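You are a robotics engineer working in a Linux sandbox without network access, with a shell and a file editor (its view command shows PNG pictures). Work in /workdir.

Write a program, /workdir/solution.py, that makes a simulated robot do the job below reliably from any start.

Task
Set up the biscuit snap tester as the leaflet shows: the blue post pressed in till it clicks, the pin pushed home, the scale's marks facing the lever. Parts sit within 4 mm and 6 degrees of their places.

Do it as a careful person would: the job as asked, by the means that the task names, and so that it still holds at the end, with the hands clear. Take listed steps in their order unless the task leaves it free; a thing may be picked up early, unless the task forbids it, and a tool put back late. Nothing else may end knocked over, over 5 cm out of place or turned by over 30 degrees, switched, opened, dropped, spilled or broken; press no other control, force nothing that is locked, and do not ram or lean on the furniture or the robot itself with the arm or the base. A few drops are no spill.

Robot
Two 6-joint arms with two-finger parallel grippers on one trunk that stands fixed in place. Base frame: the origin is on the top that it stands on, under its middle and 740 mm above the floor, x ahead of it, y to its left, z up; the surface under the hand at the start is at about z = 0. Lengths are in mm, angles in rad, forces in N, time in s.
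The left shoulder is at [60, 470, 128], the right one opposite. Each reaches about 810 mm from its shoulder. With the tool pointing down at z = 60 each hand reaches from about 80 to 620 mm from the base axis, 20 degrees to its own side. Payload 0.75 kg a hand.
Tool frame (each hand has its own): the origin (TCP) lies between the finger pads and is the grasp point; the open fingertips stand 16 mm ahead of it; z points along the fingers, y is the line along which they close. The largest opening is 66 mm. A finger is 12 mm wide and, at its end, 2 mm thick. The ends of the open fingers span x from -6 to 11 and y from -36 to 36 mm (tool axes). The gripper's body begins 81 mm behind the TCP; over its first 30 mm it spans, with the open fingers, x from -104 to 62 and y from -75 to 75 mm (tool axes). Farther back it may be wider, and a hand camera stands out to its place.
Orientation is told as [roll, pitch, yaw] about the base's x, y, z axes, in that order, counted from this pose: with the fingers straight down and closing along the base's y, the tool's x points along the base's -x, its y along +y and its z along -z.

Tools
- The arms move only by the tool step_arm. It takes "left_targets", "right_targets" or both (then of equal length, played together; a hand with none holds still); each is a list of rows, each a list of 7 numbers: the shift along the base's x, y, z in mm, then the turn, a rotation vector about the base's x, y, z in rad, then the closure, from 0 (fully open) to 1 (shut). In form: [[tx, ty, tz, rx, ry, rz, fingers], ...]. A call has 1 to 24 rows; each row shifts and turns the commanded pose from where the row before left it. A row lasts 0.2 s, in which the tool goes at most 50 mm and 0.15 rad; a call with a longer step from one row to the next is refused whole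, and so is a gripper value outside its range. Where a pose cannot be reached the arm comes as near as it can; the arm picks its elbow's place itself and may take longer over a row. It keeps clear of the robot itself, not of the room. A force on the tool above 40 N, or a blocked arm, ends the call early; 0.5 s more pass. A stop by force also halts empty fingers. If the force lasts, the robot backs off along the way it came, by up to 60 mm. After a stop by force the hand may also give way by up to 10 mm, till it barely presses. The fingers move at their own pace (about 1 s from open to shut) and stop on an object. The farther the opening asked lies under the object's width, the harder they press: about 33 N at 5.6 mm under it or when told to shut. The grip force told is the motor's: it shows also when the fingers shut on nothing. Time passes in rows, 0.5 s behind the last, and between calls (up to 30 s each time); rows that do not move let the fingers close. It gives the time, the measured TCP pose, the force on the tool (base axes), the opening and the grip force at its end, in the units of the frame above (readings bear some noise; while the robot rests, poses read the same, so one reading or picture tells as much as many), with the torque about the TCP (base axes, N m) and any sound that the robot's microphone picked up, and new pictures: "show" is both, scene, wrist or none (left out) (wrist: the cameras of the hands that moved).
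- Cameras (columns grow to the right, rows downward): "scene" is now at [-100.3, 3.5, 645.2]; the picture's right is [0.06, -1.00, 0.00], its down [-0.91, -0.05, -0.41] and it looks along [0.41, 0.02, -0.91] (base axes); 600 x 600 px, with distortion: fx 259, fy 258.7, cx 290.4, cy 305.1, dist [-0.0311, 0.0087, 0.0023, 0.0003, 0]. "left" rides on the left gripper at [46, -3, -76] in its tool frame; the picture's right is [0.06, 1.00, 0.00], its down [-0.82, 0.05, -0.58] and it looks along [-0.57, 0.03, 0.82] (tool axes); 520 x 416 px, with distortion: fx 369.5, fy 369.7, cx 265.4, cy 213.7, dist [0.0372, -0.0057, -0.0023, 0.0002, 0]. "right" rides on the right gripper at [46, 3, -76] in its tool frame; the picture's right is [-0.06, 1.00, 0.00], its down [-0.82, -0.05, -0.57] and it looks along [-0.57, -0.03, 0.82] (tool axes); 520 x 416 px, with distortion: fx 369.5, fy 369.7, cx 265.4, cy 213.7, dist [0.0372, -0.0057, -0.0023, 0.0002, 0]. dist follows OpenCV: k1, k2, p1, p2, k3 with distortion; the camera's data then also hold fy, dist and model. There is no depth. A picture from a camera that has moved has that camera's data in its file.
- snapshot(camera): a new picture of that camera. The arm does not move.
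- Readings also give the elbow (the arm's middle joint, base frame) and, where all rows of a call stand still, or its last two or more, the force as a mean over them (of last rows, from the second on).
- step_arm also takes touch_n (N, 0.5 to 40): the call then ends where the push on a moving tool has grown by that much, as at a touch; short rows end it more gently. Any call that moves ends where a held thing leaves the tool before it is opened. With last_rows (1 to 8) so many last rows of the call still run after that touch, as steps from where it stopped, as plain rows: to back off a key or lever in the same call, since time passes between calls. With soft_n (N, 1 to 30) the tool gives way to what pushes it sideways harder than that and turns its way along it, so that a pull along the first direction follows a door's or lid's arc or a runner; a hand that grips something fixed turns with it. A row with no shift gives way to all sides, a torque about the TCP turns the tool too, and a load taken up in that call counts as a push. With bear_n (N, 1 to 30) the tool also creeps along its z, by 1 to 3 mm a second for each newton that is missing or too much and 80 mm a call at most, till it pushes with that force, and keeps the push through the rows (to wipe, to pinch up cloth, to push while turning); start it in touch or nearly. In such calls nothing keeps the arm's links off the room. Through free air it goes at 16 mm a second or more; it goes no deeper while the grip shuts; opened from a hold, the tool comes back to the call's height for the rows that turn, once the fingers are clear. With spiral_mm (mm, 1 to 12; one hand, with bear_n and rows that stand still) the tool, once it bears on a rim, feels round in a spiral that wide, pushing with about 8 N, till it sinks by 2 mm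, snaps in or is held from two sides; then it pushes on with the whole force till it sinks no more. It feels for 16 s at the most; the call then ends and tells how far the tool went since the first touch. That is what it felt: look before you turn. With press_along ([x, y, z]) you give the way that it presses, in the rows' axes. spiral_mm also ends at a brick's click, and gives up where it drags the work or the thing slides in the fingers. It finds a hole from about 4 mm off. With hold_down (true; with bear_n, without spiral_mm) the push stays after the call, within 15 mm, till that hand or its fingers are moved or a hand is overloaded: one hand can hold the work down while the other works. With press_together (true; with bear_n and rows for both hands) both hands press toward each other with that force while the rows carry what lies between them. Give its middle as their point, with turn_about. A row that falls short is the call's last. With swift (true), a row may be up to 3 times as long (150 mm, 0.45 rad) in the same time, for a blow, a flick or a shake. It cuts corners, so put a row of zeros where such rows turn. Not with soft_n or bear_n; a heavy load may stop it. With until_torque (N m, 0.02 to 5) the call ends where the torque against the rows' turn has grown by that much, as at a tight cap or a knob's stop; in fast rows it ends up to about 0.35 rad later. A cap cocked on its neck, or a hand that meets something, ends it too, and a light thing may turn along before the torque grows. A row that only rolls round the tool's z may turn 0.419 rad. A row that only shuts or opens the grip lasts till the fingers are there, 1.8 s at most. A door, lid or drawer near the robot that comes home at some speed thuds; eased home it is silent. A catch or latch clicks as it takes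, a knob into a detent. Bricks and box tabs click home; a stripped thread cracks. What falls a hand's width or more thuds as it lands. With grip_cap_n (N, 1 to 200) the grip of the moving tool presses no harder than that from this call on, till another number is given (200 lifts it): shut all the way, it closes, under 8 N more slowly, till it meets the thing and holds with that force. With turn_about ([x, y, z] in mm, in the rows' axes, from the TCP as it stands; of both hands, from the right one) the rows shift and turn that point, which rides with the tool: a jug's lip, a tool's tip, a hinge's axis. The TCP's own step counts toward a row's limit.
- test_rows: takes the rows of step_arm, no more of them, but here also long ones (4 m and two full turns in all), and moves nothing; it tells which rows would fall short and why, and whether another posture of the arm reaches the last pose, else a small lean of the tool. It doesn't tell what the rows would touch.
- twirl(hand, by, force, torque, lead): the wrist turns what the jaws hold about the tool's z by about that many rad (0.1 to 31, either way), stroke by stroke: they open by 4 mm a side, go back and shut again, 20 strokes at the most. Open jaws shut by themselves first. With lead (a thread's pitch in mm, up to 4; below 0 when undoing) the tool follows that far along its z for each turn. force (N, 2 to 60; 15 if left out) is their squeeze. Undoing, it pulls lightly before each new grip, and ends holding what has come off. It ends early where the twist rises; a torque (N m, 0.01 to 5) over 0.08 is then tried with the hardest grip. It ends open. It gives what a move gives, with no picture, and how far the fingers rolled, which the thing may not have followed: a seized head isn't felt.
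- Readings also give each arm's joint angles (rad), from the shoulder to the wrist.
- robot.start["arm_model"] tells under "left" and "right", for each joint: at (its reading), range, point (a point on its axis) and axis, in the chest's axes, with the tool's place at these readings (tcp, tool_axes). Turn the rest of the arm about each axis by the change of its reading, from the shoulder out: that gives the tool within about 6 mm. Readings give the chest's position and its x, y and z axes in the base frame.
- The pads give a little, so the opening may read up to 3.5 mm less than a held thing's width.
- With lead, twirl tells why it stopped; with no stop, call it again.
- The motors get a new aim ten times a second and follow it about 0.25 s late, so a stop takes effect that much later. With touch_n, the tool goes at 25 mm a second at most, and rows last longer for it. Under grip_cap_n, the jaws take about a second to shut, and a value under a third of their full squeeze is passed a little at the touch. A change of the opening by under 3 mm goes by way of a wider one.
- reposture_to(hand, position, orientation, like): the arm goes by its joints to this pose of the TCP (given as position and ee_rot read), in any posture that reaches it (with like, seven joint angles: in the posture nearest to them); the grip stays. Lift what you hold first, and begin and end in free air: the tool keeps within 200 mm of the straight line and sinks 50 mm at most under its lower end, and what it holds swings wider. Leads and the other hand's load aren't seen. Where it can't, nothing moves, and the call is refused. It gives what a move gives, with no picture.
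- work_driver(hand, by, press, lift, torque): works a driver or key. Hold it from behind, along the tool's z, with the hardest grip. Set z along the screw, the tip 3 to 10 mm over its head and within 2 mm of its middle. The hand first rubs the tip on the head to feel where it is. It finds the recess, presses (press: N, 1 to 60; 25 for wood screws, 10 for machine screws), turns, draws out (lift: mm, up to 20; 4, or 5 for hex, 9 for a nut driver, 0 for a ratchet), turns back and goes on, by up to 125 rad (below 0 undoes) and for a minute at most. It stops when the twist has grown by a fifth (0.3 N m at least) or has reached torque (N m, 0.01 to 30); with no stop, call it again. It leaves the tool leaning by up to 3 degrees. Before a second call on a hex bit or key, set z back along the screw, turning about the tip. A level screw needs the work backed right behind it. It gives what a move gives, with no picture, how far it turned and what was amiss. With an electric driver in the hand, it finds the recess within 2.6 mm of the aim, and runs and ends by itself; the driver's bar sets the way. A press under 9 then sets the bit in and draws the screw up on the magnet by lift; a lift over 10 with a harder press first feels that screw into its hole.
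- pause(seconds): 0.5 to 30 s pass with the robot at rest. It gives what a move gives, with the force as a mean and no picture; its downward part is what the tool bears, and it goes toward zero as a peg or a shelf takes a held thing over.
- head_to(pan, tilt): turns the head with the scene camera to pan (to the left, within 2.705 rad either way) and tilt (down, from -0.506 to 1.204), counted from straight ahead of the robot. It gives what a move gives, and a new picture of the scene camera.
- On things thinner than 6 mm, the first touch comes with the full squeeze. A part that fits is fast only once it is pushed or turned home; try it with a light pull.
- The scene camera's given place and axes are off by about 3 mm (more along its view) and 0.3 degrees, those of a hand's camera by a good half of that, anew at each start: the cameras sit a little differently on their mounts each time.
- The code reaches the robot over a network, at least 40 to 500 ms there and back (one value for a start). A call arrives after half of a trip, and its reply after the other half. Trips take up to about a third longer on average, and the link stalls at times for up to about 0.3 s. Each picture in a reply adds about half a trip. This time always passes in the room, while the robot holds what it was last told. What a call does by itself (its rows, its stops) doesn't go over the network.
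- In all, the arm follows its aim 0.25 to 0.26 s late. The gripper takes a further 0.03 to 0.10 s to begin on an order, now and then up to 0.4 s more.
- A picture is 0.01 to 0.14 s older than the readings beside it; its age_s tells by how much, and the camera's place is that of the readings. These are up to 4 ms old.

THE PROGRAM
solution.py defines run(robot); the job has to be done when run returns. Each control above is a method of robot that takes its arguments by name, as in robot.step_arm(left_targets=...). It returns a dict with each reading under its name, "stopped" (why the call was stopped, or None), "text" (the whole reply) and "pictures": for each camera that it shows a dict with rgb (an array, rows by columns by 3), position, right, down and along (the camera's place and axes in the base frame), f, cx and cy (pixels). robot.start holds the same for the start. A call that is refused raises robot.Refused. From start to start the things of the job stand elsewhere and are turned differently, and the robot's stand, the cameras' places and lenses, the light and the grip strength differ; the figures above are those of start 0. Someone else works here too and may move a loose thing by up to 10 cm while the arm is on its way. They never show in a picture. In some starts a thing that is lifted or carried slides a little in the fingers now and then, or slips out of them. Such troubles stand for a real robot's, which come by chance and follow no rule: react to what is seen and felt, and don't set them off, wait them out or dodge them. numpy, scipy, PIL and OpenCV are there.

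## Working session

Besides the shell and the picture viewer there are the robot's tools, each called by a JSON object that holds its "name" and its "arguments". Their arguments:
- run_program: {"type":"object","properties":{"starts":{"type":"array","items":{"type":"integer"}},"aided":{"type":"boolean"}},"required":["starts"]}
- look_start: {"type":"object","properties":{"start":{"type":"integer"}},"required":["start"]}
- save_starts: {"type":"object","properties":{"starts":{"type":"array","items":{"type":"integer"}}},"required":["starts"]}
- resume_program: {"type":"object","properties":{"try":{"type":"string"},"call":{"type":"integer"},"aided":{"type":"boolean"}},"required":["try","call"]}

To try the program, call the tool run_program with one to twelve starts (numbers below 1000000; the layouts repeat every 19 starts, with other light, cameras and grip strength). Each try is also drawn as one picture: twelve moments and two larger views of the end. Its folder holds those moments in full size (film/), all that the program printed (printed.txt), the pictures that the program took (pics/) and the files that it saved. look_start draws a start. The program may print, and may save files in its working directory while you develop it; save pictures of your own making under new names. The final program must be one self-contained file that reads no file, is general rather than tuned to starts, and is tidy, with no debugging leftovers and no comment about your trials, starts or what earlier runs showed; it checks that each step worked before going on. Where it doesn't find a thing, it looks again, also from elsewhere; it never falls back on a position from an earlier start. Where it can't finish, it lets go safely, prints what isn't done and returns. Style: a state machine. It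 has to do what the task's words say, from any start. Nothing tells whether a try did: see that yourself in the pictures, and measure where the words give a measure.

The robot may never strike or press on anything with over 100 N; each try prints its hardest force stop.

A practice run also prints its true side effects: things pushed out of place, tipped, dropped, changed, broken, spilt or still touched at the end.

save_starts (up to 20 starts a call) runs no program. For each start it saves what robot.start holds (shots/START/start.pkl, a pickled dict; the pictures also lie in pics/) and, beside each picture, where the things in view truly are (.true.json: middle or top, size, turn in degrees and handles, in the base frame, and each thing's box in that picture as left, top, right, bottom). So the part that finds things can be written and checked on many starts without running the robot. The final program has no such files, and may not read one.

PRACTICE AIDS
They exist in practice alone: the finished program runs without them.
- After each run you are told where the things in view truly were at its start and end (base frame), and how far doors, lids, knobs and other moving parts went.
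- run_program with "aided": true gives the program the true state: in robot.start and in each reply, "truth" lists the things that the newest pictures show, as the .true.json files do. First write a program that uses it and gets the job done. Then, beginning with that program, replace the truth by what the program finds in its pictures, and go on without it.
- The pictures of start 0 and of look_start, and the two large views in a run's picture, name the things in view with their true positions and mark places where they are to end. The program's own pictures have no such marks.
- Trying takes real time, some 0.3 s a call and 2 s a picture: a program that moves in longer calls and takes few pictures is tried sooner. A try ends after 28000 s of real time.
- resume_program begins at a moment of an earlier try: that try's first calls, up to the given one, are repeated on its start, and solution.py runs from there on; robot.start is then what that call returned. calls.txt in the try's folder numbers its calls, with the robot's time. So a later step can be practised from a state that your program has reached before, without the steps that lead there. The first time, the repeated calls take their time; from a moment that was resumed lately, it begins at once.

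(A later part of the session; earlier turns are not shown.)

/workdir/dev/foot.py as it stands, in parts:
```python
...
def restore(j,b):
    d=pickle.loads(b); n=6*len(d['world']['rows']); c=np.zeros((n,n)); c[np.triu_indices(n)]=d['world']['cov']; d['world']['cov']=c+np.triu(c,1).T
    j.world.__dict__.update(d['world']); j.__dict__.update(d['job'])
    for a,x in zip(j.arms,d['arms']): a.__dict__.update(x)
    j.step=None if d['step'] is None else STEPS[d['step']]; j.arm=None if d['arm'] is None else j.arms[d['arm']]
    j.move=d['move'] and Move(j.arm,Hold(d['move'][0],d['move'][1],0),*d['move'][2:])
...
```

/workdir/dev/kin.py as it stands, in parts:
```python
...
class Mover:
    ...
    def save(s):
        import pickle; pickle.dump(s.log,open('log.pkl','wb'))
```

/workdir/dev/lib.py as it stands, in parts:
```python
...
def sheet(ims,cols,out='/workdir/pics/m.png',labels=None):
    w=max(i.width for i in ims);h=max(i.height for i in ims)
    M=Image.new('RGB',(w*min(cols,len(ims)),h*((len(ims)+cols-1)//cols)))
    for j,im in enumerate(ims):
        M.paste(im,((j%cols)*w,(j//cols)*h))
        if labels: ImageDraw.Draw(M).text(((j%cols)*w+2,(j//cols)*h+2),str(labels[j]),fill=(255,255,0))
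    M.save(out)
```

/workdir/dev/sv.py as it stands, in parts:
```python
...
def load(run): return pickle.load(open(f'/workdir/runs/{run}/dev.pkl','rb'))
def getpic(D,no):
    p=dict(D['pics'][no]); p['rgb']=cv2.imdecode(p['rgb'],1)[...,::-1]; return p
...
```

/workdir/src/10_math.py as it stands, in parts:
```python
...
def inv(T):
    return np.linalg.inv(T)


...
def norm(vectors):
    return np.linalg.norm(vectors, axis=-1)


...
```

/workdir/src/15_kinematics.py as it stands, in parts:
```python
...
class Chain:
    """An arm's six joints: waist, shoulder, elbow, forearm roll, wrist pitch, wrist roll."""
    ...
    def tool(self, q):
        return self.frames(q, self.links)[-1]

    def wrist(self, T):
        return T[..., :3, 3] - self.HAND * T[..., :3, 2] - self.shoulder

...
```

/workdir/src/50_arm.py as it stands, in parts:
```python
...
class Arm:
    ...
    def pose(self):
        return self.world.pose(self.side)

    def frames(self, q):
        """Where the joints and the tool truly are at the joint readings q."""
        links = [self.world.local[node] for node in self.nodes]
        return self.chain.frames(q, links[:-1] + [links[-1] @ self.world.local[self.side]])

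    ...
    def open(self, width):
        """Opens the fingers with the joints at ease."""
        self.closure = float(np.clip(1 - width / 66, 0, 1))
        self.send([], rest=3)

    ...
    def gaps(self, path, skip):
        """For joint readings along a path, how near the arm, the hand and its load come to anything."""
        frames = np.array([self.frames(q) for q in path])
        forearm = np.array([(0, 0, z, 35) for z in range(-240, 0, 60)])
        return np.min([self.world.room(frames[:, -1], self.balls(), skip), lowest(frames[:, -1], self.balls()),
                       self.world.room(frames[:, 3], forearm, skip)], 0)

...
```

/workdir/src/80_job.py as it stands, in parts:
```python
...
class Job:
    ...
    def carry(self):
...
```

```bash
cd /workdir && cat src/80_job.py dev/foot.py dev/build.py dev/fake.py dev/lib.py dev/sv.py dev/lg
```

```text
# ---------------------------------------------------------------- the state machine

class State(Enum):
    SURVEY = auto()
    CHOOSE = auto()
    CALIBRATE = auto()
    APPROACH = auto()
    GRASP = auto()
    CARRY = auto()
    SET_DOWN = auto()
    FIT = auto()
    RELEASE = auto()
    CHECK = auto()
    FINISH = auto()
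    END = auto()


PADS = pose((PAD_X, 0, 8))
SLIP = spread((3, 0.5, 4), (1.5, 6, 1.5))  # how a part may slide in the fingers
SHOVE = spread((4, 4, 0.1), (0.1, 0.1, 2))  # how a thing on the table may have been pushed


def raised(T, height):
    return pose(height * Z) @ T


class Job:
    def __init__(self, robot):
        self.robot, self.world = robot, World()
        self.arms = [Arm(robot, self.world, side) for side in ("left", "right")]
        self.planner = Planner(self.world, self.arms)
        self.done, self.step, self.move, self.arm, self.goal = [], None, None, None, None
        self.tries = 0

    def run(self, state=State.SURVEY):
        while state is not State.END:
            state = getattr(self, state.name.lower())()

    @property
    def part(self):
        return self.step.part

    def survey(self):
        return State.CHOOSE

    def choose(self):
        step = next((step for step in STEPS if step.part not in self.done), None)
        self.tries = self.tries + 1 if step is self.step else 0
        self.step = step
        self.move = self.planner.plan(step) if step and self.tries < 5 else None
        if self.move is None:
            return State.FINISH
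        self.arm = self.move.arm
        for arm in self.arms:
            if arm is not self.arm:
                arm.park()
        return State.APPROACH if self.arm.calibrated else State.CALIBRATE

    def calibrate(self):
        """Learns the camera's mount from the fingers, and the errors of the joints from the tester's base."""
        arm, world, views = self.arm, self.world, []
        for lean in (-15, 10):
            views.append(viewpoint(arm, world.pose("base")[:3, 3], 290, lean, views))
            if views[-1] is None:
                break
            arm.travel(views[-1], margin=35)
            sight = glance(arm)
            found = match(sight.picture, fingers(66), world.pose(arm.side, arm.camera), spread(2, 0.2))
            if found.score > 0.6:
                sight.trust(arm.side, found)
            arm.calibrated |= sight.see("base", least=0.8)
        return State.APPROACH if arm.calibrated else State.FINISH

    def rise(self, tool):
        """How far a tool must go up from around the part till its fingertips are over it."""
        top = carry(self.world.pose(self.part), SHAPES[kind_of(self.part)].point)[:, 2].max()
        return max(top - lowest(tool, hand_balls(66)), 0)

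    def lookout(self, tool, height):
        """The tool raised and drawn back, so that the camera has the whole part in view."""
        tool = raised(tool, self.rise(tool) + height)
        camera = carry(tool, self.world.pose(self.arm.camera, self.arm.side)[:3, 3])
        middle = carry(self.world.pose(self.part), SHAPES[kind_of(self.part)].middle)
        if kind_of(self.part) == "lever":
            middle = np.r_[tool[:2, 3], middle[2]]
        ray, back = tool[:3, :3] @ rot(-22 * DEG * Y) @ Z, unit(np.cross(Z, tool[:3, 1]))
        aimed = camera + ray * (middle[2] - camera[2]) / ray[2]
        return pose(back * np.clip((middle - aimed) @ back, 0, 110)) @ tool

    def approach(self):
        arm = self.arm
        arm.closure = 0.0
        arm.travel(self.lookout(self.world.pose(self.part) @ self.move.hold.T, 28))
        sight = glance(arm)
        if not sight.see(self.part, spread((8, 8, 0.3), (0.3, 0.3, 12))):
            return State.SURVEY
        before = self.world.pose(self.part) @ self.move.hold.T
        self.move = self.planner.plan(self.step, arm)
        if self.move is None or self.move.arm is not arm:
            return State.CHOOSE
        after = self.world.pose(self.part) @ self.move.hold.T
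        if norm(offset(after, before)[3:]) > 25 * DEG:
            arm.travel(self.lookout(after, 28))
            if not glance(arm).see(self.part, SHOVE):
                return State.SURVEY
        return State.GRASP

    def opening(self, tool):
        """As wide an opening around the part as the things beside it allow."""
        width = self.move.hold.width
        room = self.world.room(tool, hand_balls(width + 4), [self.part], 12.0)
        return min(width + 2 * np.clip(room + 1, 3.5, 10), 66)

    def grasp(self):
        arm, world, hold = self.arm, self.world, self.move.hold
        tool = world.pose(self.part) @ hold.T
        above = raised(tool, self.rise(tool) + 10)
        arm.closure = 1 - self.opening(tool) / 66
        arm.glide(raised(above, 6))
        arm.trim(PADS, above @ PADS, (3, 1.5, 5, 2, 3, 2), tries=3)
        arm.glide(raised(tool, 5), pace=0.5)
        if not glance(arm).see(self.part, SHOVE, least=0.45):
            arm.glide(above)
            return State.CHOOSE
        tool = world.pose(self.part) @ hold.T
        arm.trim(PADS, tool @ PADS, (0.8, 0.5, 0.8, 1.0, 2.0, 1.2))
        arm.shut(12 if self.part == "biscuit" else 200)
        if not -5 < arm.width - hold.width < 2.5:
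            arm.open(self.opening(tool))
            arm.glide(above)
            return State.CHOOSE
        arm.load = self.part
        world.attach(self.part, arm.side)
        world.loosen(self.part, spread((0.5, 0.7, 0.4), (1.2, 1.0, 1.5)))
        arm.glide(raised(arm.pose, 22), pace=0.4)
        return State.CARRY

    def carry(self):
        arm, world, step, final = self.arm, self.world, self.step, self.move.spot is None
        place = self.planner.seat(step) if final else self.move.spot
        costs = self.planner.costs(self.part, [place], [self.move.hold], fine=final, around=True)
        self.twin = KINDS[kind_of(self.part)].twins[costs[0, self.arms.index(arm), :, 0].argmin()]
        hover = place @ pose(-np.array(step.way) * (step.depth + 22)) if final else raised(place, 22)
        arm.travel(hover @ inv(self.held()))
        sight = glance(arm)
        if final:
            sight.see("base", SHOVE, least=0.7)
        if not sight.see(self.part, SLIP, least=0.45):
            return State.FINISH
        return State.FIT if final else State.SET_DOWN

    def held(self):
        """The part's pose in the hand, named as it will sit."""
        return self.world.pose(self.part, self.arm.side) @ inv(self.twin)

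    def short(self):
        """How far the held part still is from its seat, along its way in."""
        return -(inv(self.planner.seat(self.step)) @ self.arm.pose @ self.held())[:3, 3] @ self.step.way

    def sight_in(self):
        sight = glance(self.arm)
        sight.see("base", SHOVE, least=0.7)
        for name in {"lever": ("pivot", "guide"), "pin": ("pivot", "lever")}.get(self.part, ()):
            sight.see(name)
        if self.step.host in ("lever", "carrier"):
            sight.see(self.step.host)
        return sight.see(self.part, SLIP, least=0.45)

    def line_up(self, short, tolerance, tries=6, slant=None, aside=(0, 0, 0), tip=np.eye(4)):
        goal = self.planner.seat(self.step) @ pose(aside - short * np.array(self.step.way))
        return self.arm.trim(self.held() @ tip, goal @ tip, tolerance, tries, slant)

    def push(self, way, distance, pace=0.15):
        """Orders the tool along a way as if it were free; returns how far it went."""
        before = self.arm.pose
        self.arm.glide(pose(way * distance) @ before, pace=pace, free=False)
        return offset(self.arm.pose, before)[:3] @ way

    def set_down(self):
        arm = self.arm
        arm.trim(self.held(), raised(self.move.spot, 6), (3, 3, 2, 1.2, 1.2, 4))
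        for _ in range(6):
            if self.push(-Z, 3) < 1.3 and lowest(self.world.pose(self.part), part_balls(kind_of(self.part))) < 2.5:
                break
        return State.RELEASE

    def fit(self):
        kind = kind_of(self.part)
        method = {"biscuit": self.lay, "lever": self.lay_lever, "pin": self.push_pin,
                  "large": self.thread, "medium": self.thread, "small": self.thread}.get(kind, self.plug)
        if not method():
            return State.FINISH
        if kind == "pivot":
            self.click()
        return State.RELEASE

    def dip(self, distance, free):
        """Lowers or lifts the part by the shoulder alone, which keeps it on one line."""
        rate = self.arm.jacobian((self.arm.pose @ self.held())[:3, 3])[2, 1]
        self.arm.follow([self.arm.q - distance / rate * np.eye(6)[1]], pace=0.15, free=free)

    def plug(self):
        arm, depth = self.arm, self.step.depth
        swing = 20 if self.part == "carrier" else 0.5
        self.line_up(depth + 7, (0.8, 0.8, 2, 0.5, 0.5, 2 * swing), 4)
        for _ in range(8):
            self.sight_in()
            slant = arm.jacobian((arm.pose @ self.held())[:3, 3])[:3, 1]
            aside = inv(self.planner.seat(self.step))[:3, :3] @ slant / slant[2] * 2.5
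            self.line_up(depth, (0.22, 0.22, 1.2, 1.3, 1.3, swing), 9, slant, aside)
            self.dip(self.short() - depth + 5, False)
            if self.short() > depth - 2.5:
                self.dip(5, False)
            if self.short() < depth - 2.5:
                break
            self.dip(-4, True)
        else:
            return False
        for _ in range(4):
            goal = raised(self.planner.seat(self.step), -3)
            arm.glide(goal @ inv(self.held()), pace=0.12, free=False)
            if self.short() < 1:
                break
        self.sight_in()
        return self.short() < 8

    def click(self):
        arm = self.arm
        arm.send([], rest=10, bear_n=25, press_along=[0, 0, -1])
        arm.order, arm.edges = arm.q, np.array([-arm.PLAY, arm.PLAY])
        self.sight_in()

    def lay(self):
        self.line_up(self.step.depth + 5, (1, 1.5, 2, 1.5, 2, 1.5), 3)
        self.sight_in()
        self.line_up(self.step.depth + 2, (0.5, 1, 1.2, 1, 2, 0.8))
        self.line_up(1, (0.7, 1.2, 0.9, 1.2, 3, 1.2), 4)
        return True

    def lay_lever(self):
        aside = np.array([-2.5, 0, 0])
        self.line_up(self.step.depth + 7, (1.5, 1, 2, 1.5, 1, 0.6), 3, aside=aside)
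        self.sight_in()
        self.line_up(self.step.depth + 3, (1, 0.4, 1.5, 1.2, 0.7, 0.25), aside=aside)
        self.line_up(10, (1, 0.8, 2, 2, 0.7, 0.6), 3, aside=aside)
        self.sight_in()
        self.line_up(1.5, (0.5, 0.8, 1, 2, 0.5, 0.6), 5)
        return self.short() < 4

    def push_pin(self):
        tip = pose((0, 38, 0))
        self.line_up(self.step.depth + 8, (1, 2, 1, 1, 10, 1), 4, tip=tip)
        self.sight_in()
        self.line_up(self.step.depth + 2.5, (0.4, 1.5, 0.4, 0.8, 10, 0.8), 8, tip=tip)
        for _ in range(10):
            goal = self.planner.seat(self.step) @ pose((0, min(9 - self.short(), 5), 0))
            self.arm.glide(goal @ inv(self.held()), pace=0.12, free=False)
            if self.short() < 0.7:
                break
        self.sight_in()
        return self.short() < 4

    def thread(self):
        self.line_up(self.step.depth + 6, (1.2, 1.2, 2, 1.5, 1.5, 15), 3)
        self.sight_in()
        self.line_up(self.step.depth + 2, (0.5, 0.5, 1.5, 1.5, 1.5, 15))
        for _ in range(10):
            goal = raised(self.planner.seat(self.step), max(self.short() - 8, 1.5))
            self.arm.glide(goal @ inv(self.held()), pace=0.12, free=False)
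            if self.short() < 3.5:
                break
        return self.short() < self.step.depth - 5

    def release(self):
        arm = self.arm
        arm.ease()
        self.world.attach(self.part, None)
        arm.open(min(self.opening(arm.pose), self.move.hold.width + 14))
        arm.load = None
        tool = arm.pose
        arm.glide(raised(tool, self.rise(tool) + 12), pace=0.5)
        arm.closure = 0.0
        arm.travel(self.lookout(tool, 28))
        return State.CHECK

    def check(self):
        world, step = self.world, self.step
        if self.move.spot is not None:
            spot = self.move.spot.copy()
            spot[:2, 3] = world.pose(self.part)[:2, 3]
            world.stand(self.part, spot, 2, 4)
            return State.CHOOSE if glance(self.arm).see(self.part, SHOVE) else State.SURVEY
        world.put(self.part, step.host, pose(step.seat), spread(0.5, 0.7))
        sight = glance(self.arm)
        sight.see("base", SHOVE, least=0.7)
        if not sight.see(self.part, spread(3, 3)):
            return State.FINISH
        self.done.append(self.part)
        return State.CHOOSE

    def finish(self):
        left = [step.part for step in STEPS if step.part not in self.done]
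        print("Not done: " + ", ".join(left) if left else "The tester is set up.")
        return State.END


def run(robot):
    Job(robot).run()

# ======== dev footer
import pickle, time, traceback, sys
np.set_printoptions(precision=1,suppress=True,linewidth=200)
TN={'tester base':'base','guide post':'guide','biscuit support':'support','crumb cup':'cup','scale plate':'scale','finger biscuit':'biscuit','lever arm':'lever','pivot pin':'pin','weight carrier':'carrier','large weight':'large','medium weight':'medium','small weight':'small','pivot post':'pivot','leaflet':'leaflet','lever holder':'holder','biscuit rest':'rest'}
def tpose(t):
    n=TN[t['name']]; R=rot(Z*t['yaw']*DEG)
    off={'lever':[0,0,-6],'pin':[0,11,0]}.get(n,[0,0,t['size'][2]/2])
    p=np.array(t['centre'])-R@off
    if n not in('lever','pin') and t['tilt']==0: p[2]=t['foot_top_z'][0]
    return n,pose(p,R)
class DEV: log=None; n=0; clock=0; pics=[]; sees=[]; moves=[]; job=None; truth=None; states=[]; replies=[]
def L(*a): print('%4d %5.0f'%(DEV.n,DEV.clock),*a,file=DEV.log); DEV.log.flush()
def dd(e): return np.r_[e[:3],e[3:]/DEG]
class Spy:
    def __init__(s,r): s.r=r; s.start=r.start; s.Refused=r.Refused; s.keep(r.start)
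    def keep(s,r):
        r2=dict(r); r2['pictures']={}
        for c,p in (r.get('pictures') or {}).items():
            p['no']=len(DEV.pics); q=dict(p); q['rgb']=cv2.imencode('.jpg',np.asarray(p['rgb'])[...,2::-1],[cv2.IMWRITE_JPEG_QUALITY,97,cv2.IMWRITE_JPEG_SAMPLING_FACTOR,cv2.IMWRITE_JPEG_SAMPLING_FACTOR_444])[1]; q['call']=DEV.n; q['cam']=c; q['truth']=r.get('truth'); DEV.pics.append(q)
            DEV.truth=r.get('truth')
    def __getattr__(s,k):
        def f(**kw):
            r=getattr(s.r,k)(**kw); DEV.n+=1; DEV.clock=r.get('clock',DEV.clock); s.keep(r)
            extra={a:b for a,b in r.items() if a not in s.start and 'mean force' not in a and 'allow a turn' not in a and a!='truth'}
            odd=[l for l in r['text'].split('\n') if l.split(':')[0] not in r]
            if extra or odd or r['stopped']: L('  !!',k,r['stopped'],extra,odd)
            return r
        return f
def wrap(cls,name):
    def deco(g):
        f=getattr(cls,name); setattr(cls,name,lambda s,*a,**k: g(f,s,*a,**k))
    return deco
@wrap(Sight,'__init__')
def _(f,s,world,camera,data,*a,**k): f(s,world,camera,data,*a,**k); s.no=data['no']
@wrap(Sight,'find')
def _(f,s,name,slack=0):
    prior=s.world.pose(name,s.camera); t=time.process_time(); keep=[]; g=globals()['match']
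    def spy(*a,**k): keep.append(a); return g(*a,**k)
    globals()['match']=spy
    try: m=f(s,name,slack)
    finally: globals()['match']=g
    R=np.kron(np.eye(2),prior[:3,:3].T); kinds={id(v):k for k,v in SHAPES.items()}
    DEV.sees.append(dict(no=s.no,name=name,prior=prior,cov=keep[0][3],T=m.T,score=m.score,parent=s.world.parent[name],screens=[(kinds.get(id(a),round(2*a.solids[0].low[1])),b,c) for a,b,c in keep[0][4]]))
    L('   see#%d p%d'%(len(DEV.sees)-1,s.no),name,'wide' if np.ndim(slack) else '','sc %.2f sur %.0f len %.0f'%(m.score,m.surprise,m.length),dd(R@offset(m.T,prior)),'%.1fs'%(time.process_time()-t)); return m
@wrap(Arm,'trim')
def _(f,s,tip,goal,tol,*a,**k):
    n=DEV.n; R=np.kron(np.eye(2),goal[:3,:3].T); e0=dd(R@offset(s.pose@tip,goal)); r=f(s,tip,goal,tol,*a,**k)
    L('  trim %d calls %.1f'%(DEV.n-n,r),e0,'->',dd(R@offset(s.pose@tip,goal))); return r
@wrap(Arm,'follow')
def _(f,s,path,pace=1.0,free=True,**k):
    q0,o0,e0=s.q,s.order,s.edges.copy(); f(s,path,pace,free,**k)
    DEV.moves.append(dict(n=DEV.n,side=s.side,q0=q0,o0=o0,edges=e0,path=np.array(path),q=s.q,o=s.order,free=free,load=s.load,force=s.reply.get(s.side+'_mean force')))
    j=DEV.job
    if not free: L('  push',(path[-1]-q0)*1e3,'miss',(s.q-path[-1])*1e3,'F',s.reply.get(s.side+'_mean force'),'at',dd(offset(inv(j.planner.seat(j.step))@s.pose@j.held(),np.eye(4))) if s.load and j.move.spot is None else s.pose[:3,3])
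@wrap(Arm,'shut')
def _(f,s,*a): f(s,*a); L('  shut',s.width,s.reply[s.side+'_gripper_force'])
@wrap(Arm,'open')
def _(f,s,w,*a): f(s,w,*a); L('  open %.1f'%w,s.width)
def hook(st):
    @wrap(Job,st.name.lower())
    def _(f,s):
        L(st.name,s.step.part if s.step else '',s.arm.side if s.arm else '')
        r=s.robot; s.robot=None
        for a in s.arms: a.robot=None; a.reply={k:v for k,v in a.reply.items() if k!='pictures'}
        if st.name in('CHOOSE','FIT','FINISH','GRASP'): DEV.states.append((DEV.n,st.name,dump(s)))
        s.robot=r
        for a in s.arms: a.robot=r
        out=f(s)
        if st.name in('CHOOSE','APPROACH') and s.move:
            T=s.world.pose(s.part)@s.move.hold.T; L('  plan',s.part,s.move.arm.side,'w',s.move.hold.width,'lean %.0f cost %.1f'%(np.arctan2(-T[2,0],-T[2,2])/DEG,s.move.cost),T[:3,3],'spot',None if s.move.spot is None else s.move.spot[:3,3])
        if st.name=='CALIBRATE': L('  cal',np.array([offset(s.world.local[n],l)[3:]@a for n,l,a in zip(s.arm.nodes,s.arm.chain.links,Chain.AXES)])/DEG,offset(s.world.local[s.arm.nodes[0]],s.arm.chain.links[0])[:3])
        if st.name=='CHECK' and s.move.spot is None: L('  seat',dd(offset(s.world.pose(s.part,s.step.host),pose(s.step.seat))))
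        return out
def dump(j):
    w=dict(j.world.__dict__); w['cov']=w['cov'].astype(np.float64)[np.triu_indices(len(w['cov']))]
    d={k:v for k,v in j.__dict__.items() if k not in('robot','world','arms','planner','step','move','arm')}
    return pickle.dumps(dict(world=w,job=d,arms=[{k:v for k,v in a.__dict__.items() if k not in('robot','world','chain')} for a in j.arms],step=STEPS.index(j.step) if j.step else None,arm=j.arms.index(j.arm) if j.arm else None,move=j.move and (j.move.hold.T,j.move.hold.width,j.move.spot,j.move.cost)))
def restore(j,b):
    d=pickle.loads(b); n=6*len(d['world']['rows']); c=np.zeros((n,n)); c[np.triu_indices(n)]=d['world']['cov']; d['world']['cov']=c+np.triu(c,1).T
    j.world.__dict__.update(d['world']); j.__dict__.update(d['job'])
    for a,x in zip(j.arms,d['arms']): a.__dict__.update(x)
    j.step=None if d['step'] is None else STEPS[d['step']]; j.arm=None if d['arm'] is None else j.arms[d['arm']]
    j.move=d['move'] and Move(j.arm,Hold(d['move'][0],d['move'][1],0),*d['move'][2:])
def truth_survey(s):
    for a in s.arms: a.park()
    r=s.robot.head_to(pan=0,tilt=1.0); rng=np.random.default_rng(DEV.n); sup=[n for n in('support 1','support 2') if n not in s.done]
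    for t in r['truth']:
        if t['name'] not in TN: continue
        n,W=tpose(t)
        if n=='support':
            if t['foot_top_z'][0]>3 or not sup: continue
            n=sup.pop(0)
        if n in s.done or (n=='base' and 'base' in s.world.rows): continue
        s.world.stand(n,nudge(W,rng.standard_normal(6)*[2,2,0,0,0,(.5 if n in('base','lever','holder','leaflet') else 4)*DEG]),3,1 if n in('base','lever','holder') else 5)
    return State.CHOOSE
if OPT.get('truth'): Job.survey=truth_survey
for _st in State:
    if _st is not State.END: hook(_st)
def run(robot):
    DEV.log=open('log.txt','w'); t0=time.time()
    try:
        j=DEV.job=Job(Spy(robot))
        if 'state' in OPT:
            import base64,zlib
            restore(j,zlib.decompress(base64.b64decode(OPT['state']))); DEV.n=OPT['n']; j.run(State[OPT['name']])
        else: j.run()
    except Exception: traceback.print_exc(file=sys.stdout); L(traceback.format_exc())
    finally:
        pickle.dump(dict(pics=DEV.pics,sees=DEV.sees,moves=DEV.moves),open('dev.pkl','wb')); pickle.dump(DEV.states,open('states.pkl','wb'))
        print('calls',DEV.n,'pics',len(DEV.pics),'sim',DEV.clock,'cpu %.0f real %.0f'%(time.process_time(),time.time()-t0))
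"""build.py [final] [truth] [resume=RUN:CALL] -> solution.py"""
import glob,sys,pickle,base64,zlib
s=''.join(open(f).read() for f in sorted(glob.glob('/workdir/src/*.py')))
if 'final' not in sys.argv:
    opt={a:True for a in sys.argv[1:] if '=' not in a}
    for a in sys.argv:
        if a.startswith('resume='):
            run,call=a[7:].split(':'); n,name,b=[x for x in pickle.load(open(glob.glob(f'/workdir/runs/{run}/states.pkl')[0],'rb')) if x[0]==int(call)][0]
            opt.update(n=n,name=name,state=base64.b64encode(zlib.compress(b)).decode())
    s+='\nOPT=%r\n'%opt+open('/workdir/dev/foot.py').read()
    for a in sys.argv:
        if a.startswith('extra='): s+=open(a[6:]).read()
compile(s,'solution.py','exec'); open('/workdir/solution.py','w').write(s); print(len(s.split('\n')),'lines')
"""smoke test with a kinematic fake robot (match returns its prior)"""
import json,os,sys,pickle
src=open('/workdir/solution.py').read(); os.makedirs('/tmp/fk',exist_ok=True); os.chdir('/tmp/fk'); exec(compile(src,'/workdir/solution.py','exec'))
S=int(sys.argv[1])
class Fake:
    class Refused(Exception): pass
    def __init__(s):
        s.start=pickle.load(open(f'/workdir/shots/{S}/start.pkl','rb')); s.r=dict(s.start); s.r['text']='clock: 0'; s.t=0
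        s.truth=json.load(open(f'/workdir/shots/{S}/pics/000_scene.true.json'))['things']
        s.ch={h:Chain((60,y,128)) for h,y in(('left',470),('right',-470))}
        s.cmd={h:pose(s.start[h+'_position'],Rotation.from_euler('xyz',s.start[h+'_ee_rot']).as_matrix()@DOWN) for h in s.ch}; s.q={h:s.ch[h].joints(s.cmd[h]) for h in s.ch}
    def head_to(s,**k): return dict(s.r,pictures={'scene':dict(s.start['pictures']['scene'])},truth=s.truth)
    def step_arm(s,show=None,**k):
        s.r=dict(s.r,pictures={})
        for h in s.ch:
            for row in k.get(h+'_targets',[]):
                assert norm(row[:3])<=50 and norm(row[3:6])<=.15 and 0<=row[6]<=1,row
                json.dumps(row); s.cmd[h]=nudge(s.cmd[h],np.array(row[:6])); q=s.ch[h].joints(s.cmd[h]); s.q[h]=np.clip(s.q[h],q-Arm.PLAY,q+Arm.PLAY); s.r['clock']+=.2
                T=s.ch[h].tool(s.q[h]); s.r[h+'_position']=T[:3,3].round(1).tolist(); s.r[h+'_ee_rot']=Rotation.from_matrix(T[:3,:3]@DOWN).as_euler('xyz').round(3).tolist()
                s.r[h+'_width']=66*(1-row[6]) if row[6]<1 else DEV.job.move.hold.width-1
                if show: s.r['pictures']={h:dict(s.start['pictures'][h])}
        s.r['clock']+=.7; return s.r
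class M:
    def __init__(s,picture,shape,prior,cov,screens=(),**k):
        s.T=prior; s.outline=Outline(picture,shape,prior,screens); s.length=s.outline.length; s.share=s.outline.share; s.score=s.merit=.95; s.surprise=0; s.information=np.linalg.inv(spread(.2,.2)); s.pull=np.zeros(6)
match=M
run(Fake())
import glob,os,pickle,sys,time
import numpy as np
from PIL import Image, ImageDraw
for _f in sorted(glob.glob('/workdir/src/*.py')): exec(compile(open(_f).read(),_f,'exec'))
np.set_printoptions(precision=2,suppress=True,linewidth=200)
TN={'tester base':'base','guide post':'guide','biscuit support':'support','crumb cup':'cup','scale plate':'scale','finger biscuit':'biscuit','lever arm':'lever','pivot pin':'pin','weight carrier':'carrier','large weight':'large','medium weight':'medium','small weight':'small','pivot post':'pivot','leaflet':'leaflet','lever holder':'holder','biscuit rest':'rest'}
def tpose(t):
    n=TN[t['name']]; R=rot(Z*t['yaw']*DEG)
    off={'lever':[0,0,-6],'pin':[0,11,0]}.get(n,[0,0,t['size'][2]/2])
    p=np.array(t['centre'])-R@off
    if n not in('lever','pin') and t['tilt']==0: p[2]=t['foot_top_z'][0]
    return n,pose(p,R)
def campose(p):
    R=np.array([p['right'],p['down'],p['along']]).T; u,_,v=np.linalg.svd(R)
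    return pose(p['position'],u@v)
def draw(rgb,ms,sc=3,crop=None,rot180=True,gamma=.7):
    a=(255*(np.clip(rgb,0,255)/255.)**gamma).astype(np.uint8)
    im=Image.fromarray(a).resize((int(a.shape[1]*sc),int(a.shape[0]*sc)),Image.BICUBIC); d=ImageDraw.Draw(im); P=[]
    for m in ms:
        o=getattr(m,'outline',m)
        if not hasattr(o,'local'): continue
        px=o.picture.project(carry(m.T,o.local)); P.append(px)
        for k,(u,v) in enumerate((px+.5)*sc-.5):
            ok=m.hits[k]>.4 if hasattr(m,'hits') else True
            d.rectangle([u-.5,v-.5,u+.5,v+.5],fill=(0,255,255) if ok else (255,0,255))
    if crop and P:
        P=np.concatenate(P); c=(P.min(0)+P.max(0))/2*sc; im=im.crop((int(c[0]-crop[0]/2),int(c[1]-crop[1]/2),int(c[0]-crop[0]/2)+crop[0],int(c[1]-crop[1]/2)+crop[1]))
    return im.rotate(180) if rot180 else im
def sheet(ims,cols,out='/workdir/pics/m.png',labels=None):
    w=max(i.width for i in ims);h=max(i.height for i in ims)
    M=Image.new('RGB',(w*min(cols,len(ims)),h*((len(ims)+cols-1)//cols)))
    for j,im in enumerate(ims):
        M.paste(im,((j%cols)*w,(j//cols)*h))
        if labels: ImageDraw.Draw(M).text(((j%cols)*w+2,(j//cols)*h+2),str(labels[j]),fill=(255,255,0))
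    M.save(out)
"""sv.py RUN see# see# ... -> pics/m.png"""
from lib import *
def load(run): return pickle.load(open(f'/workdir/runs/{run}/dev.pkl','rb'))
def getpic(D,no):
    p=dict(D['pics'][no]); p['rgb']=cv2.imdecode(p['rgb'],1)[...,::-1]; return p
def scr(s): return [(SHAPES[a] if isinstance(a,str) else fingers(a),b,c) for a,b,c in s['screens']]
if __name__=='__main__':
    ims=[];lab=[];sc=1.2;crop=None
    for a in sys.argv[1:]:
        if 'start' in a: D=load(a); continue
        if a[0]=='z': sc=float(a[1:]); crop=(620,500); continue
        if a[0]=='p': p=getpic(D,int(a[1:])); ims.append(draw(p['rgb'],[],sc=1.2,rot180=p['cam']!='scene')); lab.append(a); continue
        s=D['sees'][int(a)]; p=getpic(D,s['no']); pic=Picture(p); sh=SHAPES[kind_of(s['name'])]
        m=Match(pic,sh,s['T'],s['T'],spread(.001,.001),scr(s),(.7,))
        ims.append(draw(p['rgb'],[m],sc=sc,crop=crop,rot180=p['cam']!='scene')); lab.append('%s %s %.2f'%(a,s['name'],s['score']))
    sheet(ims,3 if len(ims)!=4 else 2,labels=lab)
#!/bin/bash
# lg RUN from to [all]
awk -v a=$2 -v b=$3 '$1>=a&&$1<=b' /workdir/runs/$1/log.txt | { if [ -z "$4" ]; then grep -v -E 'see#.*(wide|base  sc 0\.9)'; else cat; fi; } | sed -E 's/^ *([0-9]+) +[0-9]+/\1/; s/  */ /g; s/\[ /[/g; s/ \]/]/g; s/([0-9])\. /\1 /g; s/([0-9])\.\]/\1]/g; s/-0([] ])/0\1/g; s/([[ -])0\./\1./g; s/ [0-9.]+s$//' | cut -c1-230
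```

```bash
cd /workdir && ls runs/008_start11 runs/008_start11/film | head -60; ls runs/008_start11/pics | wc -l; df -h . | tail -1; du -sh runs; cat runs/008_start11/printed.txt | tail -20; head -c 1500 runs/008_start11/calls.txt
```

```text
runs/008_start11:
calls.txt
dev.pkl
film
film.png
log.txt
pics
printed.txt
solution.py
states.pkl

runs/008_start11/film:
00_0s.png
01_30s.png
02_66s.png
03_100s.png
04_140s.png
05_199s.png
06_248s.png
07_342s.png
08_469s.png
09_580s.png
10_684s.png
11_776s.png
134
/dev/vda        252G  1.7G   80G   3% /
182M	runs
                                                           ~^^^^^^^^^^^^
  File "solution.py", line 1522, in _
    n=DEV.n; R=np.kron(np.eye(2),goal[:3,:3].T); e0=dd(R@offset(s.pose@tip,goal)); r=f(s,tip,goal,tol,*a,**k)
                                                                                     ~^^^^^^^^^^^^^^^^^^^^^^^
  File "solution.py", line 958, in trim
    self.follow([self.q + min(options, key=lambda option: option[0])[1]])
    ~~~~~~~~~~~^^^^^^^^^^^^^^^^^^^^^^^^^^^^^^^^^^^^^^^^^^^^^^^^^^^^^^^^^^
  File "solution.py", line 1506, in <lambda>
    f=getattr(cls,name); setattr(cls,name,lambda s,*a,**k: g(f,s,*a,**k))
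                                                           ~^^^^^^^^^^^^
  File "solution.py", line 1526, in _
    q0,o0,e0=s.q,s.order,s.edges.copy(); f(s,path,pace,free,**k)
                                         ~^^^^^^^^^^^^^^^^^^^^^^
  File "solution.py", line 911, in follow
    self.send(orders, pace)
    ~~~~~~~~~^^^^^^^^^^^^^^
  File "solution.py", line 897, in send
    raise Stopped(self.reply["stopped"])
<run_path>.Stopped: stopped in row 4 (right hand): the force on the tool passed its limit at 47 N (the readings are from after the stop); the commanded pose is now the measured one
calls 443 pics 67 sim 776.5 cpu 94 real 898
1 2.2 s step_arm
2 6.6 s step_arm
3 7.8 s head_to
4 12.3 s step_arm
5 13.1 s step_arm
6 18.8 s step_arm
7 19.6 s step_arm
8 25.2 s step_arm
9 26.0 s step_arm
10 28.9 s step_arm
11 30.3 s step_arm
12 31.7 s step_arm
13 32.5 s step_arm
14 34.1 s step_arm
15 35.5 s step_arm
16 36.9 s step_arm
17 38.2 s step_arm
18 39.6 s step_arm
19 41.0 s step_arm
20 42.8 s step_arm
21 44.4 s step_arm
22 49.0 s step_arm
23 49.8 s step_arm
24 52.7 s step_arm
25 54.1 s step_arm
26 55.5 s step_arm
27 56.3 s step_arm
28 58.6 s step_arm
29 60.0 s step_arm
30 61.4 s step_arm
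31 62.8 s step_arm
32 64.2 s step_arm
33 65.5 s step_arm
34 66.9 s step_arm
35 68.3 s step_arm
36 69.7 s step_arm
37 71.7 s step_arm
38 73.1 s step_arm
39 75.1 s step_arm
40 75.8 s step_arm
41 78.4 s step_arm
42 79.8 s step_arm
43 81.1 s step_arm
44 82.5 s step_arm
45 83.7 s step_arm
46 85.1 s step_arm
47 86.5 s step_arm
48 87.9 s step_arm
49 89.2 s step_arm
50 91.0 s step_arm
51 92.3 s step_arm
52 94.5 s step_arm
53 95.3 s step_arm
54 97.5 s step_arm
55 98.9 s step_arm
56 100.3 s step_arm
57 101.7 s step_arm
58 103.1 s step_arm
59 104.5 s step_arm
60 105.9 s step_arm
61 107.3 s step_arm
62 108.5 s step_arm
63 110.2 s step_arm
64 111.6 s step_arm
65 113.8 s step_arm
66 114.6 s step_arm
67 116.8 s step_arm
68 118.2 s step_arm
69 119.6 s step_arm
70 121.0 s step_arm
71 122.2 s step_arm
72 123.5 s step_arm
73 124.9 s step_arm
74 126.1 s step_arm
75 127.5 s step_arm
76 129.3 s step_arm
77 130.7 s step_arm
78 132.9 s step_arm
79 133.7
```

View /workdir/start0/pics/000_scene.png

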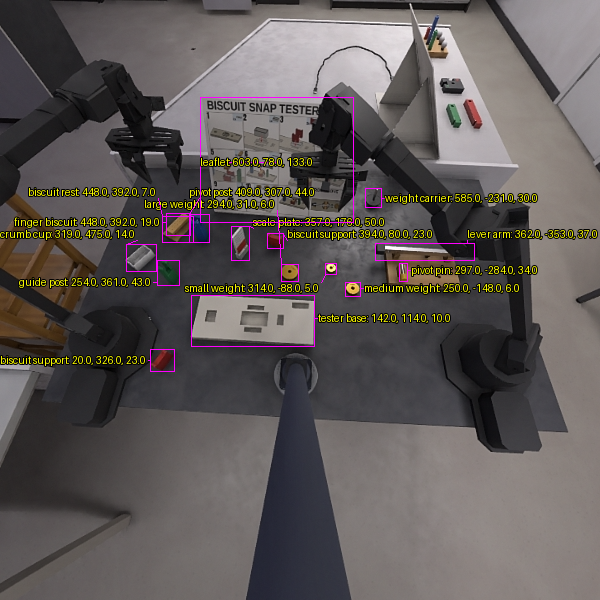

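```bash
cd /workdir && cat > dev/a.py <<'E'
from sv import *
D=load('008_start11')
st=pickle.load(open('/workdir/runs/008_start11/states.pkl','rb'))
print([(a,b) for a,b,c in st][-10:])
ch=Chain((60,-470,128))
for p in D['pics']:
    if p['call']>360 and p['truth']:
        t=[t for t in p['truth'] if t['name']=='leaflet']
        if t: print(p['call'],t[0]['centre'],t[0]['yaw'],t[0]['tilt'],t[0]['size'])
for m in D['moves']:
    if 395<=m['n']<=409 and len(m['path'])>1 or m['n']>=438:
        print(m['n'],m['side'],m['load'],'F',m['force'])
        for q in [m['q0']]+list(m['path'])+[m['o']]: T=ch.tool(q); print('   ',q,T[:3,3].round(),'%.1f'%norm(ch.wrist(T)))
E
python3 dev/a.py; dev/lg 008_start11 396 443 | grep -v see# | tail -40; for s in 2 12; do tail -1 runs/008_start$s/printed.txt; done
```

```text
[(284, 'FIT'), (350, 'CHOOSE'), (352, 'GRASP'), (365, 'FIT'), (383, 'CHOOSE'), (391, 'GRASP'), (407, 'FIT'), (423, 'CHOOSE'), (426, 'GRASP'), (440, 'FIT')]
365 [587.0, 90.0, 133.0] -98.0 0 [420.0, 193.0, 265.0]
369 [587.0, 90.0, 133.0] -98.0 0 [420.0, 193.0, 265.0]
383 [587.0, 90.0, 133.0] -98.0 0 [420.0, 193.0, 265.0]
407 [325.0, 223.0, 38.0] -100.0 117 [420.0, 193.0, 265.0]
410 [325.0, 223.0, 38.0] -100.0 117 [420.0, 193.0, 265.0]
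416 [325.0, 223.0, 38.0] -100.0 117 [420.0, 193.0, 265.0]
423 [325.0, 223.0, 38.0] -100.0 117 [420.0, 193.0, 265.0]
440 [335.0, 264.0, 28.0] -96.0 117 [420.0, 193.0, 265.0]
406 right lever F [1.94, 2.93, 2.78]
    [ 0.49  0.38  1.61 -0.18  1.18  2.09] [ 461. -293.   67.] 461.1
    [ 0.49  0.3   1.43 -0.17  1.44  2.07] [ 461. -294.  155.] 494.7
    [ 1.09  0.56  1.01  0.    1.61 -2.09] [294. -25. 153.] 556.6
    [ 1.09  0.56  1.09  0.    1.52 -2.09] [294. -25. 125.] 545.9
    [ 1.08  0.59  1.09 -0.    1.5  -2.09] [299. -23. 114.] 546.3
438 right pin F [-1.41, -0.41, -6.6]
    [ 0.67  0.21  1.95 -0.15  0.9   0.72] [ 377. -246.   46.] 387.5
    [ 0.67  0.17  1.92 -0.14  0.97  0.71] [ 378. -247.   68.] 394.9
    [ 0.66  0.16  1.92 -0.14  0.94  0.7 ] [ 384. -245.   74.] 395.1
439 right pin F [-5.13, -11.54, 12.15]
    [ 0.67  0.19  1.9  -0.14  0.98  0.7 ] [ 382. -246.   67.] 399.6
    [ 0.66  0.06  1.59 -0.13  1.41  0.67] [ 385. -248.  202.] 464.5
    [ 1.14  0.81  0.5  -0.27  1.81  2.65] [336.   9. 177.] 599.0
    [ 1.15  0.97  0.5  -0.27  1.65  2.68] [348.  39.  85.] 599.0
    [ 1.15  1.01  0.52 -0.27  1.65  2.68] [345.  35.  55.] 598.1
441 right pin F None
    [ 1.15  1.07  0.27 -0.28  1.76  2.66] [352.  47.  96.] 605.5
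    [ 1.05  1.07  0.27 -0.04  1.73  2.61] [364.  46.  89.] 605.5
    [ 1.08  1.02  0.28 -0.1   1.66  2.64] [368.  59. 118.] 605.3
442 right pin F [6.17, 15.86, 7.88]
    [ 1.15  1.11  0.2  -0.27  1.76  2.65] [355.  52.  95.] 605.8
    [ 1.04  1.1   0.2  -0.01  1.77  2.61] [364.  45.  90.] 605.8
    [1.   1.03 0.2  0.11 1.66 2.59] [378.  62. 140.] 605.8
402 trim 6 calls 1.4 [-1.8 -2.4 -5.6 .5 .5 .6] -> [-.4 .7 .2 -.2 -.1 .2]
403 shut 11.5 29.4
404 CARRY lever right
407 FIT lever right
409 trim 2 calls .5 [-4.5 -1.6 10.2 1.4 .2 -.8] -> [.1 .2 -1 -.1 0 .2]
412 trim 2 calls .9 [-3.9 1.5 2.2 -.6 .4 .4] -> [.9 -.1 -.5 -.7 .2 .1]
415 trim 3 calls 2.5 [.9 -.1 16.5 -.7 .2 .1] -> [.6 -.6 5 .1 -.4 .3]
418 trim 2 calls 1.0 [-.6 -.4 10.3 .5 3.6 .5] -> [-.5 .1 .8 -.1 -.1 -.3]
418 RELEASE lever right
420 open 26.0 26.3
422 CHECK lever right
423 seat [-.2 .1 -.7 .5 0 0]
423 CHOOSE lever right
423 plan pin right w 18 lean 5 cost 3.0 [374.8 -250.4 45.6] spot None
423 APPROACH pin right
426 plan pin right w 18 lean 5 cost 2.8 [373.3 -252 45.6] spot None
426 GRASP pin right
428 trim 1 calls .8 [-1.4 1.1 -6 .3 0 0] -> [-1.3 1.2 -1.6 -.1 -.5 0]
436 trim 6 calls .4 [1.8 -1.3 -3.5 .1 -.2 .1] -> [-.1 .2 -.3 0 -.3 .1]
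437 shut 16.6 29.3
438 CARRY pin right
440 FIT pin right
441 !! step_arm None {'right hand out of reach, approached as far as the arm can': 'row 1 (row 1: the arm is stretched; short by 11.0 mm and .035 rad)'} []
443 !! step_arm stopped in row 4 (right hand): the force on the tool passed its limit at 47 N (the readings are from after the stop); the commanded pose is now the measured one {'stops so far': '1, the hardest at 47 N', 'stopped i
443 Traceback (most recent call last):
calls 125 pics 18 sim 244.5 cpu 17 real 292
calls 154 pics 30 sim 296.3 cpu 35 real 357
```

```bash
cd /workdir && cat > dev/a.py <<'E'
from sv import *
D=load('008_start11')
st=pickle.load(open('/workdir/runs/008_start11/states.pkl','rb'))
OPT={}
src=open('/workdir/dev/foot.py').read(); exec(src[src.index('def dump'):src.index('def truth_survey')])
class R: start=pickle.load(open('/workdir/shots/11/start.pkl','rb'))
j=Job(R); restore(j,[c for a,b,c in st if a==407][0]); a=j.arm
m=[m for m in D['moves'] if m['n']==406][0]
P=np.linspace(m['path'][0],m['path'][1],12)
g=a.gaps(P,['lever','stand right'])
H=j.world.pose('lever','right'); print(H, j.world.pose('leaflet'))
for q,x in zip(P,g):
    T=a.frames(q)[-1]@H; print(q[[0,5]],T[:3,3].round(),carry(T,[139,0,0]).round(),carry(inv(j.world.pose('leaflet'))@T,[139,0,0]).round(),round(x))
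E
python3 dev/a.py; python3 - <<'E'
from PIL import Image
ims=[Image.open(f'/workdir/runs/008_start11/film/{n}') for n in('10_684s.png','11_776s.png')]
print(ims[0].size)
M=Image.new('RGB',(ims[0].width*2,ims[0].height))
for k,i in enumerate(ims): M.paste(i,(k*i.width,0))
M.save('/workdir/pics/m.png')
E
```

```text
(640, 400)Traceback (most recent call last):
  File "/workdir/dev/a.py", line 11, in <module>
    H=j.world.pose('lever','right'); print(H, j.world.pose('leaflet'))
                                              ~~~~~~~~~~~~^^^^^^^^^^^
  File "/workdir/src/40_belief.py", line 23, in pose
    return np.eye(4) if name is None else self.pose(self.parent[name]) @ self.local[name] @ self.drive[name]
                                                    ~~~~~~~~~~~^^^^^^
KeyError: 'leaflet'
```

View /workdir/pics/m.png

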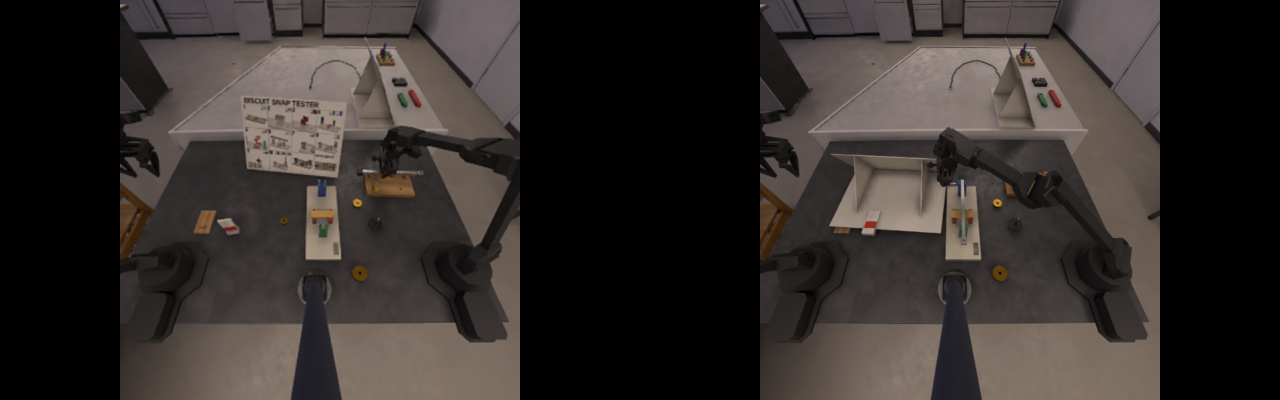

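```bash
cd /workdir
cat > dev/a.py <<'E'
from sv import *
ims=[]
for r in ('008_start11','008_start12'):
    D=load(r); p=[k for k,p in enumerate(D['pics']) if p['cam']=='scene'][-1]; p=getpic(D,p)
    print({k:v for k,v in p.items() if k not in('rgb','truth')})
    ims.append(Image.fromarray(p['rgb']).crop((0,130,600,490)).resize((1320,792),Image.BICUBIC))
sheet(ims,1)
E
python3 dev/a.py; python3 - <<'E'
import json,glob
import numpy as np
A={}
for f in glob.glob('/workdir/shots/*/pics/*.true.json'):
    for t in json.load(open(f))['things']: A.setdefault(t['name'],{})[tuple(t['centre'])]=t.get('yaw')
for n,v in A.items():
    P=np.array(list(v)); print(n,len(P),P.min(0),P.max(0), (min(v.values()),max(v.values())) if n in('leaflet','lever holder') else '')
E
```

```text
{'position': array([-90.4,   0.1, 654.6]), 'right': array([ 0., -1.,  0.]), 'down': array([-0.84, -0.  , -0.54]), 'along': array([ 0.54,  0.  , -0.84]), 'f': 287.9, 'cx': 290.4, 'cy': 305.1, 'fy': 287.6, 'dist': array([-0.03,  0.01,  0.  ,  0.  ,  0.  ]), 'model': 'radial', 'age_s': 0.126, 'no': 3, 'call': 3, 'cam': 'scene'}
{'position': array([-90.3,   0.1, 654.8]), 'right': array([ 0., -1.,  0.]), 'down': array([-0.84, -0.  , -0.54]), 'along': array([ 0.54,  0.  , -0.84]), 'f': 294.4, 'cx': 290.4, 'cy': 305.1, 'fy': 294.1, 'dist': array([-0.03,  0.01,  0.  ,  0.  ,  0.  ]), 'model': 'radial', 'age_s': 0.037, 'no': 3, 'call': 3, 'cam': 'scene'}
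tester base 19 [104. -76.  10.] [403. 242.  10.] 
guide post 19 [139. 175.   8.] [418. 427.  43.] 
biscuit support 38 [20.  2. 23.] [609. 560.  23.] 
crumb cup 19 [ 21. 139.  14.] [577. 581.  14.] 
scale plate 19 [ 41. -16.  50.] [592. 557.  50.] 
finger biscuit 19 [220. 330.  19.] [476. 543.  19.] 
lever arm 19 [ 288. -451.   37.] [ 488. -179.   37.] 
pivot pin 19 [ 206. -379.   34.] [ 434. -112.   34.] 
weight carrier 19 [  76. -555.   28.] [585. -13.  30.] 
large weight 19 [  51. -349.    6.] [452.  84.   6.] 
medium weight 19 [  79. -465.    6.] [547.  81.   6.] 
small weight 19 [  80. -361.    5.] [575. 116.   5.] 
pivot post 19 [199.   4.  13.] [480. 453.  44.] 
leaflet 18 [523. -91. 133.] [611. 158. 133.] (-98.0, -82.0)
lever holder 9 [ 313. -446.   20.] [ 453. -176.   20.] (-99.0, -74.0)
biscuit rest 11 [220. 330.   7.] [448. 482.   7.] 
```

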